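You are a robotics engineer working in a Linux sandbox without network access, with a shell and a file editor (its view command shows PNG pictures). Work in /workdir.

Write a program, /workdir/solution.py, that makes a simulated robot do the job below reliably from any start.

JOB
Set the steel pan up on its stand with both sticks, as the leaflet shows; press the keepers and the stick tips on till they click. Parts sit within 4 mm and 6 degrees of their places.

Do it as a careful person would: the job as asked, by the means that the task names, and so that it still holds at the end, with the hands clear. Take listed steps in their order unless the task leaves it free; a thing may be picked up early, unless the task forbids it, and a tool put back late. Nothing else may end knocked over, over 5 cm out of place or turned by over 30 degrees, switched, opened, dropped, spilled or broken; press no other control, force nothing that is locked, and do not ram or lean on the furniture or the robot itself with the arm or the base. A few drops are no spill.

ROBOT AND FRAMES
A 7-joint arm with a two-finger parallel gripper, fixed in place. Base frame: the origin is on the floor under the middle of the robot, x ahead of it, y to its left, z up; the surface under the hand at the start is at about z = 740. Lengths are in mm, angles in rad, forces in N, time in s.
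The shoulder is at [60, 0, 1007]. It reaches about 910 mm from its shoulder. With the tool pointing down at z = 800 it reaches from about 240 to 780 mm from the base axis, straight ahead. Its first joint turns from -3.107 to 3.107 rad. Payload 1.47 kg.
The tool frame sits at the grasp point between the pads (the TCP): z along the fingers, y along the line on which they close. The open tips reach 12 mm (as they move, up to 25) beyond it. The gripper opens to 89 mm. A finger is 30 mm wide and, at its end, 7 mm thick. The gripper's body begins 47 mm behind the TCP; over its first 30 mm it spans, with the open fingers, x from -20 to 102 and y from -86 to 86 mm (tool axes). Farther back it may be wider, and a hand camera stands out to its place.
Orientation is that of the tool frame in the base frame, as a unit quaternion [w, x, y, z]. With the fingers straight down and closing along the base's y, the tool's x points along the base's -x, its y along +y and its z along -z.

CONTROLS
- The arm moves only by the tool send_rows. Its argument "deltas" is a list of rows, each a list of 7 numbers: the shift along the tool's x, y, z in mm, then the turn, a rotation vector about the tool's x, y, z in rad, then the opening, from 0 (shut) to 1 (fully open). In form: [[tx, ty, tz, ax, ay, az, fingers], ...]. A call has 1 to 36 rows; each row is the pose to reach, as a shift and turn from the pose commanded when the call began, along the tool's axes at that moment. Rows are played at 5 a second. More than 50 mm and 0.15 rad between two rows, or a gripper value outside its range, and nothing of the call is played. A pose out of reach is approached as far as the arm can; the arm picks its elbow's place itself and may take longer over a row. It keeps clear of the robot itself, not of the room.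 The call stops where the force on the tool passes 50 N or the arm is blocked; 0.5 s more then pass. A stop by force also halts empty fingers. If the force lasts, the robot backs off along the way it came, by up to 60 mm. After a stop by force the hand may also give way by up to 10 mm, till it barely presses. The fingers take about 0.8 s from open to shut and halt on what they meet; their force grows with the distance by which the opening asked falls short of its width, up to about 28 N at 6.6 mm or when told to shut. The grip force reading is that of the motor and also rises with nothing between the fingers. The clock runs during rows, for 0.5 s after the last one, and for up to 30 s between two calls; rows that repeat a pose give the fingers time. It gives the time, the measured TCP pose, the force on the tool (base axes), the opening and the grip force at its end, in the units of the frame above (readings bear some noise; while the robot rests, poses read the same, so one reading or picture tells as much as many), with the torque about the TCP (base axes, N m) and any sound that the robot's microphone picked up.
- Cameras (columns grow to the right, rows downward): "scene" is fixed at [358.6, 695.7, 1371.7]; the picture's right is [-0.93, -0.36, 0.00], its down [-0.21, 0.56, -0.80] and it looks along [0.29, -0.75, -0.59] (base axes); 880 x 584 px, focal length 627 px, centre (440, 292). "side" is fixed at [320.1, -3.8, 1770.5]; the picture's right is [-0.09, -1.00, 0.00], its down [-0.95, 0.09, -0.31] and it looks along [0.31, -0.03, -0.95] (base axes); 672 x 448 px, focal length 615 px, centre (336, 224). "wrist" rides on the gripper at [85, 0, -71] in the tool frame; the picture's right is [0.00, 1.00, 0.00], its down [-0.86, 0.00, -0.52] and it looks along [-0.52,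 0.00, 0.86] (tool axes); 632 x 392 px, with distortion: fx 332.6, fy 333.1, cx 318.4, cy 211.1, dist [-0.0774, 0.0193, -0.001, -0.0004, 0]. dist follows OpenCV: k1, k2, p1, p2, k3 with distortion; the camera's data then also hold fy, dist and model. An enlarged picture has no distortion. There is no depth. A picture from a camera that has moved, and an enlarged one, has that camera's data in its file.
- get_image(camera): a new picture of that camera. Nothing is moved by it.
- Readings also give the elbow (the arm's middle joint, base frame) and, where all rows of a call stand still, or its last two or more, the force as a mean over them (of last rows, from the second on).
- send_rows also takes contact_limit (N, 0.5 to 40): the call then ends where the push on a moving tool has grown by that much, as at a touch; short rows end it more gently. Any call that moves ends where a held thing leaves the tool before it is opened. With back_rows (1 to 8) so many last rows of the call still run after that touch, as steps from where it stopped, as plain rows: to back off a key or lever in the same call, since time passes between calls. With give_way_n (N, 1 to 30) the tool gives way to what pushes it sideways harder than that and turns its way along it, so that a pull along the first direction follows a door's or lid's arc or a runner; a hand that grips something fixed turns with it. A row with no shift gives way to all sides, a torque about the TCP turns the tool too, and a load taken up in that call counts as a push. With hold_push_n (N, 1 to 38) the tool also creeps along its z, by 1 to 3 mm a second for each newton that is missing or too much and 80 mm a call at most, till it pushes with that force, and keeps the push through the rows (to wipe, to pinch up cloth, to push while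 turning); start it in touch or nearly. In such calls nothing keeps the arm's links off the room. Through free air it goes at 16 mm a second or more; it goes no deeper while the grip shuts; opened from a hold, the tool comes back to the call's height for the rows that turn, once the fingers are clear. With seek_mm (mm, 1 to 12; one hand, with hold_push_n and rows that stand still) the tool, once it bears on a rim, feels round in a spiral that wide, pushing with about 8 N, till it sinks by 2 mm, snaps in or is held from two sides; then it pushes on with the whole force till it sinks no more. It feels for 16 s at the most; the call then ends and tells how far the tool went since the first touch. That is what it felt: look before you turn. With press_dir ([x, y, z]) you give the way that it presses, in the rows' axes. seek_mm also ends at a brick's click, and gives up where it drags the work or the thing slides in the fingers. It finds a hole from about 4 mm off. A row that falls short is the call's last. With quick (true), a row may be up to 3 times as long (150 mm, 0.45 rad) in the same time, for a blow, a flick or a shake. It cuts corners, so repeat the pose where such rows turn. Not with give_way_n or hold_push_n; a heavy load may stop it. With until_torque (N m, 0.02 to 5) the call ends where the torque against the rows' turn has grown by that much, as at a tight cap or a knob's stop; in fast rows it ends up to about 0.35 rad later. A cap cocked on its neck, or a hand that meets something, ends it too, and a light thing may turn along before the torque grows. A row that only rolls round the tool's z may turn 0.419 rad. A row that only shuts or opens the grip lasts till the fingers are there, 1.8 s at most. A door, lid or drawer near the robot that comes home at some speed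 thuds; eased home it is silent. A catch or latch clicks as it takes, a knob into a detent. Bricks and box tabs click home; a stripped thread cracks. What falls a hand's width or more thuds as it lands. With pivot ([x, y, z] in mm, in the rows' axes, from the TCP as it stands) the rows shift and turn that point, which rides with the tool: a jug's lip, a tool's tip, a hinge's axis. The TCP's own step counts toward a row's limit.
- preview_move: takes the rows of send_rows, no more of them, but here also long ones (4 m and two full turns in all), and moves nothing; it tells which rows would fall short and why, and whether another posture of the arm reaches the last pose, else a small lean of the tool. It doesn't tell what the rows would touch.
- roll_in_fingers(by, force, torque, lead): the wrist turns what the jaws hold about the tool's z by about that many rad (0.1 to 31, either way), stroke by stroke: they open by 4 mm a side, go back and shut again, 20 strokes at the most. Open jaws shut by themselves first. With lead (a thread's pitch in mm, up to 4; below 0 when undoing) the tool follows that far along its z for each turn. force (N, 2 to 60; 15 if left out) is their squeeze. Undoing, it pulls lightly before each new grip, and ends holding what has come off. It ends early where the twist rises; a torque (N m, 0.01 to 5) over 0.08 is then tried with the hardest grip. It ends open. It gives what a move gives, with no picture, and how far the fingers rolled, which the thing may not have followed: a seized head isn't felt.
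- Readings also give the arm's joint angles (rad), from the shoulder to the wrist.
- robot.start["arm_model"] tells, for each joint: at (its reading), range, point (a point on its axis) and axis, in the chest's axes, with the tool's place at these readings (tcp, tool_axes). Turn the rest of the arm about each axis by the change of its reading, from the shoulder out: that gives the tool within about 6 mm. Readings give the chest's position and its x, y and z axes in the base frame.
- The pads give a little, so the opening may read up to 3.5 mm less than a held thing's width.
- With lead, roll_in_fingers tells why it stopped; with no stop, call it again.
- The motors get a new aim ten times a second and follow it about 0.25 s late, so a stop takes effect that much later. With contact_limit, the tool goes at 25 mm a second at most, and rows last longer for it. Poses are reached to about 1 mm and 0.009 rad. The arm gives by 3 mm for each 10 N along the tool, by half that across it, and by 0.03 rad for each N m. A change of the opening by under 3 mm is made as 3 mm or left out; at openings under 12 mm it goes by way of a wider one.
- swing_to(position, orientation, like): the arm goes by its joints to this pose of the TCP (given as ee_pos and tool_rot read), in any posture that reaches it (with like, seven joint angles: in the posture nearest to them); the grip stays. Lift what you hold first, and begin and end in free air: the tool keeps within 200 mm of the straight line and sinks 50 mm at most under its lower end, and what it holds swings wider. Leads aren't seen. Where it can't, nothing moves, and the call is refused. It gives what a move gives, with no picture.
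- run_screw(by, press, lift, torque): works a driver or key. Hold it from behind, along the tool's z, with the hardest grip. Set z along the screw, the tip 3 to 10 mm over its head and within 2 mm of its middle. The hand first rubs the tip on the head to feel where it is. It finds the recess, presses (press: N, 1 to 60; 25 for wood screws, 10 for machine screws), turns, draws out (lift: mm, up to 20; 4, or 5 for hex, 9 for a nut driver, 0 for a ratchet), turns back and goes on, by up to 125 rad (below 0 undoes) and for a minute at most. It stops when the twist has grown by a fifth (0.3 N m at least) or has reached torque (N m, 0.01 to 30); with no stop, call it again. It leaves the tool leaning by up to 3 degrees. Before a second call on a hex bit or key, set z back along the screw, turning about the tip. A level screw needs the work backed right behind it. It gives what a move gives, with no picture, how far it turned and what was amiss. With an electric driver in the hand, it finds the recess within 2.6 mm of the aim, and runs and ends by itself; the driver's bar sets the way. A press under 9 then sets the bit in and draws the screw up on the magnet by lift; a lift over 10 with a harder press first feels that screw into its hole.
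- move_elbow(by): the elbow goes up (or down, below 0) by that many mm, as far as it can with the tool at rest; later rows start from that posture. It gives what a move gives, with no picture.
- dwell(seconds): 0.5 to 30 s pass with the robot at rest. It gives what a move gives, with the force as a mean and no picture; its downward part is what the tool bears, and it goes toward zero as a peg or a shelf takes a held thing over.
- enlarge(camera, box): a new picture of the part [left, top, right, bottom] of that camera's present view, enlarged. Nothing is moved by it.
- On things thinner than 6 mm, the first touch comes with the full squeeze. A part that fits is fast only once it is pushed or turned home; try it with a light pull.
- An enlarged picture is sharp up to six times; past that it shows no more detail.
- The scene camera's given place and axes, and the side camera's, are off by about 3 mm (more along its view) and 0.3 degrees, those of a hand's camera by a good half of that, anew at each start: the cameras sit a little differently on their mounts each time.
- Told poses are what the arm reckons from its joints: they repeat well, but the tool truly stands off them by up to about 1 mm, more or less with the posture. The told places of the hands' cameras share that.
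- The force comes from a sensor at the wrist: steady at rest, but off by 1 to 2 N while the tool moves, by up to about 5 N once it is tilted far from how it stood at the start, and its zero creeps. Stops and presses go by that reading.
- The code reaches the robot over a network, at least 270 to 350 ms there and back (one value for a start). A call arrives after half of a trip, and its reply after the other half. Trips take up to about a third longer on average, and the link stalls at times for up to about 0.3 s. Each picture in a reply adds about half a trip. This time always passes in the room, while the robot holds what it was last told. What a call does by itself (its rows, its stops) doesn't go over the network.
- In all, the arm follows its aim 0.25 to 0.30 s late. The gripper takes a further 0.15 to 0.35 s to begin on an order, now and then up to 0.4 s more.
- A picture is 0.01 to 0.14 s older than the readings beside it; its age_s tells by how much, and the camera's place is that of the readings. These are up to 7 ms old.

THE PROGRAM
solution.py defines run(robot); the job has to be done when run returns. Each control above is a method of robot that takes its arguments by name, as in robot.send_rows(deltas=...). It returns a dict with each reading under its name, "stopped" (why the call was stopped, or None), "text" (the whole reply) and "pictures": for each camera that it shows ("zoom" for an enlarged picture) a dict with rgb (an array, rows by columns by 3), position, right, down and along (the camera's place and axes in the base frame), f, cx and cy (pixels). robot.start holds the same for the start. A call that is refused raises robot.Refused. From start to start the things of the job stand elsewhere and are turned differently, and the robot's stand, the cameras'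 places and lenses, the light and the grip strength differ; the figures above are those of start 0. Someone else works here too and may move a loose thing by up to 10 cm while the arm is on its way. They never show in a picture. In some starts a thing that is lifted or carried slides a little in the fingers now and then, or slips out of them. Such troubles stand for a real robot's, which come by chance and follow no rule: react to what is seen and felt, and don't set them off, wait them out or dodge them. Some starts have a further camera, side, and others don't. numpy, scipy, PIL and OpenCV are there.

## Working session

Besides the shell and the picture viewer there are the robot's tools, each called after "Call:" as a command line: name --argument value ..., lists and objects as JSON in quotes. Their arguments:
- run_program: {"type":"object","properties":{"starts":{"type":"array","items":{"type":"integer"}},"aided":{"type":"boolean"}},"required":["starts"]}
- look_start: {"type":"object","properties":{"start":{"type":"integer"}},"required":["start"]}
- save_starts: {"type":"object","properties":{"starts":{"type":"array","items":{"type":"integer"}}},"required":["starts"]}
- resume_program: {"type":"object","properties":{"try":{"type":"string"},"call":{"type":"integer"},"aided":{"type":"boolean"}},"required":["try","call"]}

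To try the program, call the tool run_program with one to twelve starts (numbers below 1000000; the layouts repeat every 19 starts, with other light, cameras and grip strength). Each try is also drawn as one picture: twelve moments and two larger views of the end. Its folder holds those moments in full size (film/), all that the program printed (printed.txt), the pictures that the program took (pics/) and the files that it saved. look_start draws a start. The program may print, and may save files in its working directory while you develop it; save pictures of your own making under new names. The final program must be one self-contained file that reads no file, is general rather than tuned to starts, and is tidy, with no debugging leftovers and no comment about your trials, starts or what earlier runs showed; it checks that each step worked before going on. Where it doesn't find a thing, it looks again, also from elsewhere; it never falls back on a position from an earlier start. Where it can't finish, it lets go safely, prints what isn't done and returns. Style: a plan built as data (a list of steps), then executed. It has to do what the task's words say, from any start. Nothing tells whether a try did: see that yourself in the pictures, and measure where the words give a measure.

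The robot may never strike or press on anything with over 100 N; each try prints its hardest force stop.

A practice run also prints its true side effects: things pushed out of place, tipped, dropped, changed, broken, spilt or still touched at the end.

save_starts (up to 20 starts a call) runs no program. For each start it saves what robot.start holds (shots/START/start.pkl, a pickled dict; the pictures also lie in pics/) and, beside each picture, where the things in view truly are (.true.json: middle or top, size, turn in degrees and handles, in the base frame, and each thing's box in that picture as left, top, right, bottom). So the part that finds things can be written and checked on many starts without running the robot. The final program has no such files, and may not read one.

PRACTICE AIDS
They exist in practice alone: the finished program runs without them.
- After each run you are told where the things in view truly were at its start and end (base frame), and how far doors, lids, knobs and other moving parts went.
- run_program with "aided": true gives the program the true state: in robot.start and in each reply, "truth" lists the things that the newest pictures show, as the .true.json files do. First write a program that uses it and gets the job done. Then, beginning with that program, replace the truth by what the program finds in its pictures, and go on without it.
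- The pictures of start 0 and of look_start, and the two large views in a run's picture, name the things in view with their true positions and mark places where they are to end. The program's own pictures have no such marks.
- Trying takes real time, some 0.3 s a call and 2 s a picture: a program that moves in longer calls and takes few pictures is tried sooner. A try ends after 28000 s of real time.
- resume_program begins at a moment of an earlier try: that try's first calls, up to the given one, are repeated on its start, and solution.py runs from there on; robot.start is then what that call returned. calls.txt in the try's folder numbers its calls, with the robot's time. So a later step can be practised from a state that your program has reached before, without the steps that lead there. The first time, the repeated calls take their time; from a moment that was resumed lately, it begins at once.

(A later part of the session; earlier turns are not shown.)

```bash
cd /workdir && cat src/50_scene.py src/60_paths.py
```

```text
# ---------------------------------------------------------------- knowing where things are

CELL = 2.5
GRID = np.stack(np.meshgrid(np.arange(250, 950, CELL), np.arange(-620, 620, CELL), indexing="ij"), -1)
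RACK_SEATS = {POST_KIND: (-90, -30), STICK_KIND: (35, 90)}
LYING_FLAT = (3, 3, 0.5, 0.002, 0.002, 0.04)
STANDING_LOOSE = (1.2, 1.2, 0.5, 0.012, 0.012, 0.03)


def colour_share(views, points, colours):
    """The share of the points in sight that show one of the colours."""
    found = np.concatenate([view.labels_at(points) for view in views])
    return np.isin(found, codes(colours)).sum() / ((found != COLOURS.index("unseen")).sum() + 2)


def top_view(views, labels, z, colours):
    """How surely each cell of the grid, taken at height z, shows one of the colours."""
    points = np.c_[GRID.reshape(-1, 2), np.full(GRID.size // 2, z)]
    votes, total = 0.0, 1e-3
    for view, image in zip(views, labels):
        found = view.labels_at(points, image)
        rays = points - view.pose[:3, 3]
        weight = (rays[:, 2] ** 2 / np.sum(rays ** 2, 1)) ** 4 * (found != COLOURS.index("unseen"))
        votes = votes + weight * np.array([np.isin(found, codes(c)) for c in colours])
        total = total + weight
    return (votes / total).reshape(-1, *GRID.shape[:2]).astype(np.float32)


def likely_poses(kind, rest, views, labels, table):
    """Poses on the table, best first, at which the outline of a kind of thing in this resting pose fits its colour."""
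    body = kind.shape.solids[0]
    like, bare = top_view(views, labels, table + 0.8 * apply(rest, body.points)[:, 2].max(), [kind.colours, ["table"]])
    radius = np.linalg.norm(apply(rest, kind.shape.points)[:, :2], axis=1).max()
    round_one = kind is PAN_KIND or (len(kind.turns) > 2 and rest[2, 2] > 0.9)
    yaws = np.zeros(1) if round_one else np.arange(0, np.pi, 6 / radius)
    half, scores = int(radius / CELL) + 7, []
    for yaw in yaws:
        inside = np.zeros((2 * half + 1,) * 2, np.uint8)
        for quad in apply(turn(z=yaw) @ rest, kind.shape.points)[kind.shape.quads][..., 1::-1]:
            cv2.fillConvexPoly(inside, np.rint((quad / CELL + half) * 16).astype(np.int32), 1, shift=4)
        ring = cv2.dilate(inside, np.ones((11, 11), np.uint8)) - cv2.dilate(inside, np.ones((5, 5), np.uint8))
        scores.append(cv2.filter2D(like - bare, -1, inside / inside.sum())
                      + cv2.filter2D(bare, -1, ring / ring.sum()) - 1)
    score, best = np.max(scores, 0), np.argmax(scores, 0)
    for _ in range(4):
        cell = np.unravel_index(score.argmax(), score.shape)
        if score[cell] < 0.15:
            return
        yield shift(*GRID[cell], table) @ turn(z=yaws[best[cell]]) @ rest
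        score[np.linalg.norm(GRID - GRID[cell], axis=2) < max(15, 0.3 * radius)] = -1


class Scene:
    """The wrist camera, and the things that it has found."""

    def __init__(self, arm):
        self.arm = arm
        self.error = np.eye(4)
        self.things = []
        self.plinth = None
        self.clutter = np.zeros((0, 3))
        self.table = 740.0

    def look(self):
        view = View(self.arm.robot.get_image(camera="wrist")["pictures"]["wrist"])
        view.tool, view.opening = self.arm.pose, self.arm.width
        view.mount = self.error @ inv(view.tool) @ view.pose
        view.pose = view.tool @ view.mount
        view.covers = [(Shape(*fingers(view.opening).solids, knuckles(view.opening)[0]), inv(view.mount))]
        return view

    def calibrate(self, views):
        """Find how the camera truly sits on the hand, from the fingers in its pictures."""
        def error(x):
            return views[0].mount @ twist(x) @ inv(views[0].mount)

        for view in views:
            view.covers = []
        x, support, _ = align([(view, fingers(view.opening), ()) for view in views],
                              lambda x: [inv(error(x) @ view.mount) for view in views], [1, 1, 2, .002, .002, .002], 4)
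        if support > 0.5:
            self.error = error(x) @ self.error

    def fit(self, thing, views, spread, reach):
        """Fit a thing to the views near its pose; returns the new pose and how well they bear it out, from 0 to 1."""
        start, shape = thing.pose, thing.kind.shape
        spread = np.array(spread, float) * [1, 1, 1, 1, 1, 1 if len(thing.kind.turns) <= 2 else 1e-3]
        items = [(view, shape, [(other.kind.shape, inv(view.pose) @ other.pose)
                                for other in self.things if other is not thing]) for view in views]
        x, support, amount = align(items, lambda x: [inv(view.pose) @ start @ twist(x) for view in views], spread, reach)
        return start @ twist(x), support * min(1.0, amount / 6)

    def shows(self, thing, views):
        """The share of a thing's visible surface that has its colour in the views."""
        found = []
        for view in views:
            points = apply(thing.pose, thing.kind.shape.skin[1])
            points = points[::1 + len(points) // 300]
            for other in self.things:
                if other is not thing:
                    points = points[~other.kind.shape.hides(inv(view.pose) @ other.pose, apply(inv(view.pose), points))]
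            found.append(view.labels_at(points))
        found = np.concatenate(found)
        return np.isin(found, codes(thing.kind.colours)).sum() / ((found != COLOURS.index("unseen")).sum() + 2)

    def locate(self, thing, views, spread, reach):
        """Bring a thing's pose up to date if the views show it near there, and tell whether they do."""
        before = thing.pose
        thing.pose, support = self.fit(thing, views, spread, reach)
        if support < 0.55 or self.shows(thing, views) < 0.45:
            thing.pose = before
            return False
        if thing is self.plinth:
            for part in self.mounted():
                part.pose = thing.pose @ inv(before) @ part.pose
        return True

    def mounted(self, kind=None):
        return [t for t in self.things if t.seat is not None and kind in (None, t.kind)]

    def loose(self, kind):
        return [t for t in self.things if t.seat is None and t.kind is kind]

    def unexplained(self, views, skip=()):
        """The views' colour labels, with all known things blanked."""
        images = [view.labels.copy() for view in views]
        for view, image in zip(views, images):
            for thing in self.things:
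                if thing not in skip:
                    image[view.mask(thing.kind.shape, inv(view.pose) @ thing.pose, 2)] = COLOURS.index("unseen")
        return images

    def search(self, kind, views, count, rest=np.eye(4)):
        """Add things of a kind that rest on the table, till there are so many."""
        if sum(t.kind is kind for t in self.things) >= count:
            return
        for pose in likely_poses(kind, rest, views, self.unexplained(views), self.table):
            thing = Thing(kind, pose)
            if kind.mark:
                points, colours = kind.mark
                turns = [turn(z=a * DEG) for a in range(0, 180, 2)] if kind is PAN_KIND else HALVES
                thing.pose = max((pose @ T for T in turns), key=lambda T: colour_share(views, apply(T, points), colours))
            big = kind in (PLINTH_KIND, PAN_KIND)
            spread = (4, 4, 3 if big else 0.7, 0.002, 0.002, 0.04 if np.ptp(kind.shape.points) > 100 else 0.2)
            if self.locate(thing, views, spread, 9):
                self.things.append(thing)
                if sum(t.kind is kind for t in self.things) >= count:
                    return

    def search_rack(self, rack, views):
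        """Add the posts and sticks that stand in the rack, whichever way round it is."""
        options = []
        for half in HALVES:
            found = [Thing(kind, rack.pose @ half @ shift(x, 0, 12)) for kind, seats in RACK_SEATS.items() for x in seats]
            options.append([t for t in found if self.locate(t, views, STANDING_LOOSE, 4)])
        self.things += max(options, key=len)

    def map_clutter(self, views):
        """Take whatever is neither table nor a known thing for a steep heap to keep away from."""
        images = [view.labels.copy() for view in views]
        for image, blanked in zip(images, self.unexplained(views)):
            image[image != blanked] = COLOURS.index("table")
        bare, other = top_view(views, images, self.table, [["table"], COLOURS[1:-1]])
        height = 1.5 * CELL * cv2.distanceTransform((bare < 0.05).astype(np.uint8), cv2.DIST_L2, 5)
        keep = (height > 10) & (height < 260) & cv2.dilate((other > 0.95).astype(np.uint8), np.ones((41, 41))).astype(bool)
        keep[np.arange(len(keep)) % 4 > 0] = keep[:, np.arange(keep.shape[1]) % 4 > 0] = False
        self.clutter = np.c_[GRID[keep], self.table + height[keep]]

    def survey(self, views):
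        """Find all things anew."""
        self.things = []
        self.search(PLINTH_KIND, views, 1)
        if not self.things:
            raise Trouble("the plinth is not in sight")
        self.plinth = self.things[0]
        if abs(self.plinth.pose[2, 3] - self.table) > 4:
            self.table = self.plinth.pose[2, 3]
        self.plinth.pose[2, 3] = self.table
        self.search(RACK_KIND, views, 1)
        for rack in self.loose(RACK_KIND):
            self.search_rack(rack, views)
        for kind, count in ((PAN_KIND, 1), (BRACE_KIND, 1), (KEEPER_KIND, 2), (TIP_KIND, 2)):
            self.search(kind, views, count)
        self.map_clutter(views)

    def obstacles(self, *skip):
        points = [apply(t.pose, t.kind.shape.skin[0]) for t in self.things if t not in skip]
        return np.concatenate([self.clutter, *points])


# ---------------------------------------------------------------- keeping clear and within reach

def wrist_of(T):
    """Where the forearm ends for this pose of the tool."""
    axis = T[:3, 2]
    point = T[:3, 3] - 247 * axis
    out = point - SHOULDER - (point - SHOULDER) @ axis * axis
    return point - 76 * out / np.linalg.norm(out)


def overreach(T):
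    return max(0.0, np.linalg.norm(wrist_of(T) - SHOULDER) - 643)


def bearing(T):
    return np.arctan2(*(wrist_of(T) - SHOULDER)[1::-1])


def roll_of(T):
    """How far the hand is rolled from having its camera on the far side."""
    return wrap(np.arctan2(T[0, 1], -T[1, 1]) - bearing(T))


def pulled_in(T, by):
    return shift(-by * np.cos(bearing(T)), -by * np.sin(bearing(T))) @ T


def unwound(A, B):
    """Poses from A to B along which the hand rolls the way that its last joint can."""
    head, goal = roll_of(A) + bearing(A), roll_of(B) + bearing(B)
    first, last = turn(z=-head) @ shift(*-A[:3, 3]) @ A, turn(z=-goal) @ shift(*-B[:3, 3]) @ B
    return [shift(*(A[:3, 3] + (B[:3, 3] - A[:3, 3]) * s)) @ turn(z=head + (goal - head) * s) @ between(first, last, s)
            for s in np.linspace(0, 1, 2 + int(abs(goal - head)))[1:]]


class Room:
    """Tells how clear of the things around it the hand is, with a load (shape, pose in the tool) if it has one."""

    def __init__(self, points, table, opening, load=None):
        self.points, self.table = points, table
        boxes = [(s.at, s) for s in (*fingers(opening).solids, *knuckles(opening), *HAND_BODY)]
        boxes += [(load[1] @ s.at, s) for s in load[0].solids] if load else []
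        self.frames = np.array([inv(T @ shift(*(s.low + s.high) / 2)) for T, s in boxes])
        self.halves = np.array([(s.high - s.low) / 2 for _, s in boxes])
        self.bulk = np.concatenate([s.points for s in (*knuckles(opening), *HAND_BODY)])
        corners = np.concatenate([apply(T @ inv(s.at), s.points) for T, s in boxes])
        self.low, self.high = corners.min(0) - 30, corners.max(0) + 30

    def gap(self, T):
        """The least distance to anything, up to 30 mm; below 0 where they would meet."""
        local = apply(inv(T), self.points)
        local = local[((local > self.low) & (local < self.high)).all(1)]
        beyond = np.abs(self.frames[:, :3, :3] @ local.T + self.frames[:, :3, 3:]) - self.halves[..., None]
        gaps = np.linalg.norm(np.maximum(beyond, 0), axis=1) + np.minimum(beyond.max(1), 0)
        wrist = wrist_of(T)
        forearm = SHOULDER + 120 * UP - wrist
        high = self.points[self.points[:, 2] > wrist[2] - 130] - wrist
        along = np.clip(high @ forearm / (forearm @ forearm), 0, 1)
        return min(gaps.min(initial=30), np.linalg.norm(high - along[:, None] * forearm, axis=1).min(initial=82) - 52,
                   apply(T, self.bulk)[:, 2].min() - self.table)

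    def strain(self, T):
        """How bad a pose is to work in: from 100 on it can't be used."""
        gap, roll = self.gap(T), abs(roll_of(T))
        return (0.2 * max(0, 14 - gap) ** 2 + 100 * (gap < 0.5) + 25 * overreach(T)
                + 2 * roll + 400 * max(0, roll - 2.5))

    def route(self, A, B, toll=0.0):
        """The shortest way from A to B that keeps clear; toll is the cost of a mm of height."""
        ways, top = [], max(A[2, 3], B[2, 3])
        for height in [-np.inf, *(top + np.array([0, 20, 45, 70, 100, 135, 175, 220]))]:
            for pulls in ((0, 0), (70, 0), (0, 70), (140, 0), (0, 140), (140, 140)):
                over = [shift(z=max(0, height - T[2, 3])) @ pulled_in(T, by) for T, by in zip((A, B), pulls)]
                way = [A, over[0], *unwound(*over), B]
                length = np.linalg.norm(np.diff([T[:3, 3] for T in way], axis=0), axis=1).sum()
                ways.append((length + toll * max(0, height - top), way))
        ends = [(T[:3, 3], self.gap(T) - 1.5, overreach(T) + 1) for T in (A, B)]
        best, chosen = 2500.0, None
        for cost, way in sorted(ways, key=lambda w: w[0]):
            for T in divide(way, 18, 0.15):
                if cost >= best:
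                    break
                wanted = min(25, *[gap + 0.15 * np.linalg.norm(T[:3, 3] - at) for at, gap, _ in ends])
                gap = self.gap(T)
                cost += 0.3 * max(0, wanted - gap) ** 2 + 2500 * (gap < min(wanted, 3))
                cost += 100 * max(0, overreach(T) - max(over for _, _, over in ends))
            if cost < best:
                best, chosen = cost, way
        if chosen is None:
            raise Trouble("there is no clear way")
        return [T for before, T in zip(chosen, chosen[1:]) if not np.allclose(before, T)] or [B]
```

```bash
cd /workdir && cat src/70_job.py dev.py
```

```text
# ---------------------------------------------------------------- the job

@dataclass
class Step:
    """One part to be let down into, over or onto its place."""
    name: str
    kind: Kind
    seat: np.ndarray             # where it ends, on the plinth
    depth: float                 # how far it goes in
    hosts: tuple = ()            # the seats of the parts whose tops it goes on
    push: float = 8.0
    clicks: bool = False


SIDES = ("right", "left")
PLAN = [
    *[Step(f"{side} fork post", POST_KIND, T, 32) for side, T in zip(SIDES, SOCKETS)],
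    Step("brace", BRACE_KIND, shift(z=52), 134, tuple(SOCKETS)),
    Step("pan", PAN_KIND, shift(z=20 + SLOT_FLOOR + 3.5 - PIN_HEIGHT), 26, tuple(SOCKETS), push=3),
    *[Step(f"{side} keeper", KEEPER_KIND, T @ shift(z=POST_HEIGHT - 14), 14, (T,), 36, True) for side, T in zip(SIDES, SOCKETS)],
    *[Step(f"{side} stick", STICK_KIND, T, 30) for side, T in zip(SIDES, HOLDERS)],
    *[Step(f"{side} stick tip", TIP_KIND, T @ shift(z=STICK_HEIGHT - 14), 14, (T,), 36, True) for side, T in zip(SIDES, HOLDERS)],
]
HOVER, LIFT, SLACK = 10.0, 38.0, 18.0
SURVEY = [shift(570, y, 1080) @ hand(0, 28 * DEG) for y in (-280, 0, 280)]


class Worker:
    def __init__(self, robot):
        self.arm = Arm(robot)
        self.scene = Scene(self.arm)
        self.part = None         # the thing in the hand
        self.hold = None         # its pose in the tool frame

    def room(self, opening, *skip):
        load = (self.part.kind.shape, self.hold) if self.part else None
        return Room(self.scene.obstacles(self.part, *skip), self.scene.table, opening, load)

    def go(self, *poses, **options):
        stopped = self.arm.move(*poses, **options)
        if stopped:
            raise Trouble(stopped)

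    def travel(self, goal, opening=None):
        room = self.room(max(self.arm.width, opening or 0))
        self.arm.opening = self.arm.opening if opening is None else opening
        self.go(*room.route(self.arm.pose, goal, 1.0 if self.part else 0.0), step=25 if self.part else 40)

    def begin(self):
        arm, scene = self.arm, self.scene
        poses = SURVEY if arm.pose[1, 3] < 0 else SURVEY[::-1]
        arm.swing(pulled_in(poses[0], 80))
        views = [scene.look()]
        arm.grip(25)
        scene.calibrate([*views, scene.look()])
        arm.opening = FULL_OPENING
        views = []
        for pose in poses:
            self.go(pose)
            views.append(scene.look())
        scene.survey(views)

    def choose(self, step):
        """The part, the grip on it and its turn at the seat that leave the hand most room at both ends."""
        scene, kind = self.scene, step.kind
        home, options = scene.plinth.pose @ step.seat, []
        hosts = self.hosts(step) if kind is PAN_KIND else []
        there = self.room(kind.width + 8, *hosts)
        ends = [[sum(there.strain(shift(z=up) @ home @ T @ grip) for up in (0, step.depth + HOVER)) for T in kind.turns]
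                for grip in kind.grips]
        for part in scene.loose(kind):
            here = self.room(kind.width + SLACK, part)
            for number, (grip, costs) in enumerate(zip(kind.grips, ends)):
                for T in kind.turns:
                    tool = part.pose @ T @ grip
                    cost = here.strain(tool) + here.strain(shift(z=LIFT) @ tool) + min(costs) + 4 * number
                    cost += np.linalg.norm(part.pose[:3, 3] - home[:3, 3]) / 20
                    options.append((cost, part, T, grip, kind.turns[int(np.argmin(costs))]))
        if not options:
            raise Trouble(f"no {kind.name} is in sight")
        cost, part, T, grip, end_turn = min(options, key=lambda option: option[0])
        part.pose = part.pose @ T
        return part, grip, end_turn

    def hosts(self, step):
        return [t for seat in step.hosts for t in self.scene.mounted() if np.allclose(t.seat[:3, 3], seat[:3, 3])]

    def pick(self, part, grip):
        arm, scene, kind = self.arm, self.scene, part.kind
        standing = kind in RACK_SEATS
        near = 48 if standing or kind is PAN_KIND else 28
        self.travel(part.pose @ grip @ shift(z=-near - 45), kind.width + SLACK)
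        for back, reach in ((near, 8), (0, 4)):
            if not scene.locate(part, [scene.look()], STANDING_LOOSE if standing else LYING_FLAT, reach):
                raise Trouble(f"the {kind.name} is not where it was")
            if back:
                self.go(part.pose @ grip @ shift(z=-back), step=15)
        self.go(part.pose @ grip @ shift(z=2 - near), part.pose @ grip, step=3, contact_limit=4)
        before = arm.pose
        arm.grip(0)
        if abs(arm.width - kind.width + 0.5) > 2:
            raise Trouble(f"the fingers closed to {arm.width} mm on the {kind.name}")
        self.part, self.hold = part, inv(grip)
        self.go(shift(z=LIFT) @ arm.pose, step=6)

    def sight(self, step):
        """Look at the held part and its place together; returns its poses at the mouth and at home."""
        scene, part = self.scene, self.part
        view = scene.look()
        part.pose = view.tool @ self.hold
        axes = np.abs(self.hold[:3, :3].T)
        spread = np.r_[axes @ [2.5, 0.6, 2.5], axes @ [0.012, 0.04, 0.012]]
        if not scene.locate(part, [view], spread, 8):
            raise Trouble(f"the {part.kind.name} doesn't show in the hand")
        self.hold = inv(view.tool) @ part.pose
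        if not scene.locate(scene.plinth, [view], (1.5, 1.5, 0.5, 0.002, 0.002, 0.008), 5):
            raise Trouble("the plinth is not where it was")
        drifts = []
        for host in self.hosts(step):
            scene.locate(host, [view], (0.4, 0.4, 0.5, 0.008, 0.008, 0.015), 4)
            top = [0, 0, host.kind.shape.points[:, 2].max()]
            drifts.append(apply(inv(scene.plinth.pose) @ host.pose, top) - apply(host.seat, top))
        drift = np.mean(drifts, 0) if drifts else np.zeros(3)
        skew = (drifts[0][1] - drifts[-1][1]) / 224 if drifts else 0.0
        mouth = scene.plinth.pose @ shift(*drift[:2], step.depth) @ step.seat @ turn(z=skew)
        return mouth, scene.plinth.pose @ step.seat

    def insert(self, step, end_turn):
        arm = self.arm
        self.travel(shift(z=step.depth + HOVER + 8) @ self.scene.plinth.pose @ step.seat @ end_turn @ inv(self.hold))
        for _ in range(4):
            mouth, home = [T @ end_turn @ inv(self.hold) for T in self.sight(step)]
            goal = shift(z=HOVER) @ mouth
            miss = apply(goal @ self.hold, self.part.kind.shape.points) - apply(arm.pose @ self.hold, self.part.kind.shape.points)
            if np.abs(miss[:, :2]).max() < 0.8 and np.abs(miss[:, 2]).max() < 3:
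                break
            self.go(shift(z=6) @ goal, goal, step=3)
        down = shift(*(mouth[:3, 3] - goal[:3, 3]))
        stopped = arm.move(shift(z=-HOVER - 6) @ arm.pose, step=1.5, contact_limit=10)
        stopped = stopped or arm.move(shift(z=4) @ home, step=4, contact_limit=10)
        stopped = stopped or arm.move(shift(z=-5) @ home, step=1, contact_limit=min(step.push, 8))
        if step.clicks:
            arm.heard = ""
            arm.play([arm.pose] * 15, hold_push_n=step.push)

    def release(self, step):
        arm, scene, part = self.arm, self.scene, self.part
        arm.grip(step.kind.width + 6)
        part.pose, self.part = arm.pose @ self.hold, None
        self.go(arm.pose @ shift(z=-60), step=8, contact_limit=8)
        part.seat = step.seat
        scene.locate(part, [scene.look()], (1, 1, 2, 0.012, 0.012, 0.02), 6)

    def perform(self, step):
        part, grip, end_turn = self.choose(step)
        self.pick(part, grip)
        self.insert(step, end_turn)
        self.release(step)


def run(robot):
    worker = Worker(robot)
    worker.begin()
    for step in PLAN:
        worker.perform(step)


# ======== development hooks (not part of the final program)
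import pickle, time, os
np.set_printoptions(precision=2, suppress=True, linewidth=220)
_L = open('log.txt', 'w')
def log(*a): print(*a, file=_L, flush=True)
_S = dict(n=0, calls=0, pic=None, w=None)
def _wrap(cls, name, fn):
    old = getattr(cls, name); setattr(cls, name, lambda *a, **k: fn(old, *a, **k))
def _note(old, s, r):
    o = old(s, r)
    known = ('time_s', 'ee_pos', 'tool_rot', 'contact_force', 'wrist_torque', 'gripper_width', 'grip_force', 'joint angles', 'elbow', 'chest', 'mean force', 'stopped in', 'joints allow')
    extra = [l for l in r['text'].split('\n') if l and not l.startswith(known)]
    log('  mv %.0fs' % r['time_s'], r['ee_pos'], 'F', r['contact_force'], 'w', r['gripper_width'], 'j', np.round(r['joint angles'], 1).tolist(), (o or '')[:70], extra or '')
    return o
_wrap(Arm, 'note', _note)
def _look(old, s):
    v = old(s); _S['n'] += 1; v.n = _S['n']; return v
_wrap(Scene, 'look', _look)
def _overlay(view, things):
    im = np.clip(view.rgb[..., ::-1] * 1.3, 0, 255).astype(np.uint8)
    im = getattr(view, 'im', cv2.resize(im, None, fx=2, fy=2, interpolation=cv2.INTER_CUBIC)); view.im = im
    for shape, T, others in things:
        t = Trace(view, shape, T, 1, others)
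        for p, a, w, pk, pl in zip(t.at, t.across, t.weight, t.peaks, t.places):
            d = np.array([-a[1], a[0]]) * w * 2.5; ok = (pk * (abs(pl) < 1.5)).max() > 0.3
            P = lambda q: tuple(int(v) for v in np.rint(((q + .5) * 2 - .5) * 16))
            cv2.line(im, P(p - d), P(p + d), (0, 255, 0) if ok else (255, 0, 255), 1, cv2.LINE_AA, 4)
    cv2.putText(im, str(view.n), (8, 30), 0, 1, (255, 255, 255), 2)
    cv2.imwrite('o%03d.jpg' % view.n, im, [1, 80])
def _fit(old, s, thing, views, *a, **k):
    p, sup = old(s, thing, views, *a, **k); d = untwist(inv(thing.pose) @ p); _S['fit'] = (d, sup); _S['col'] = -1
    for v in views: _overlay(v, [(thing.kind.shape, inv(v.pose) @ p, [(o.kind.shape, inv(v.pose) @ o.pose) for o in s.things if o is not thing])])
    return p, sup
_wrap(Scene, 'fit', _fit)
def _shows(old, *a, **k): _S['col'] = r = old(*a, **k); return r
_wrap(Scene, 'shows', _shows)
def _locate(old, s, thing, views, *a, **k):
    r = old(s, thing, views, *a, **k); d, sup = _S['fit']
    if len(views) < 3: log('  see', [v.n for v in views], thing.kind.name, 'OK' if r else 'NO', d[:3].round(1), (d[3:] / DEG).round(1), 'sup %.2f col %.2f' % (sup, _S['col']), 'at', thing.pose[:3, 3].round(1))
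    return r
_wrap(Scene, 'locate', _locate)
def _say(name):
    def f(old, s, *a, **k):
        log(name.upper(), *[getattr(x, 'name', '') for x in a], 'cpu %.0f' % time.process_time())
        try: return old(s, *a, **k)
        except Trouble as t: log('  TROUBLE in', name, t); raise
    return f
for _n in ('perform', 'pick', 'insert', 'release', 'recover', 'press', 'check', 'look_around', 'lay_down'):
    if hasattr(Worker, _n): _wrap(Worker, _n, _say(_n))
def _choose(old, s, step):
    r = old(s, step); T = r[0].pose @ r[1]
    log('  chose at', T[:3, 3].round(), 'roll %.0f tilt %.0f over %.1f' % (roll_of(T) / DEG, np.arccos(-T[2, 2].clip(-1, 1)) / DEG, overreach(T))); return r
_wrap(Worker, 'choose', _choose)
def _route(old, s, A, B, *a):
    r = old(s, A, B, *a); log('  route', [T[:3, 3].round().astype(int).tolist() for T in r], 'gap %.0f' % min(s.gap(T) for T in divide([A, *r], 18))); return r
_wrap(Room, 'route', _route)
```

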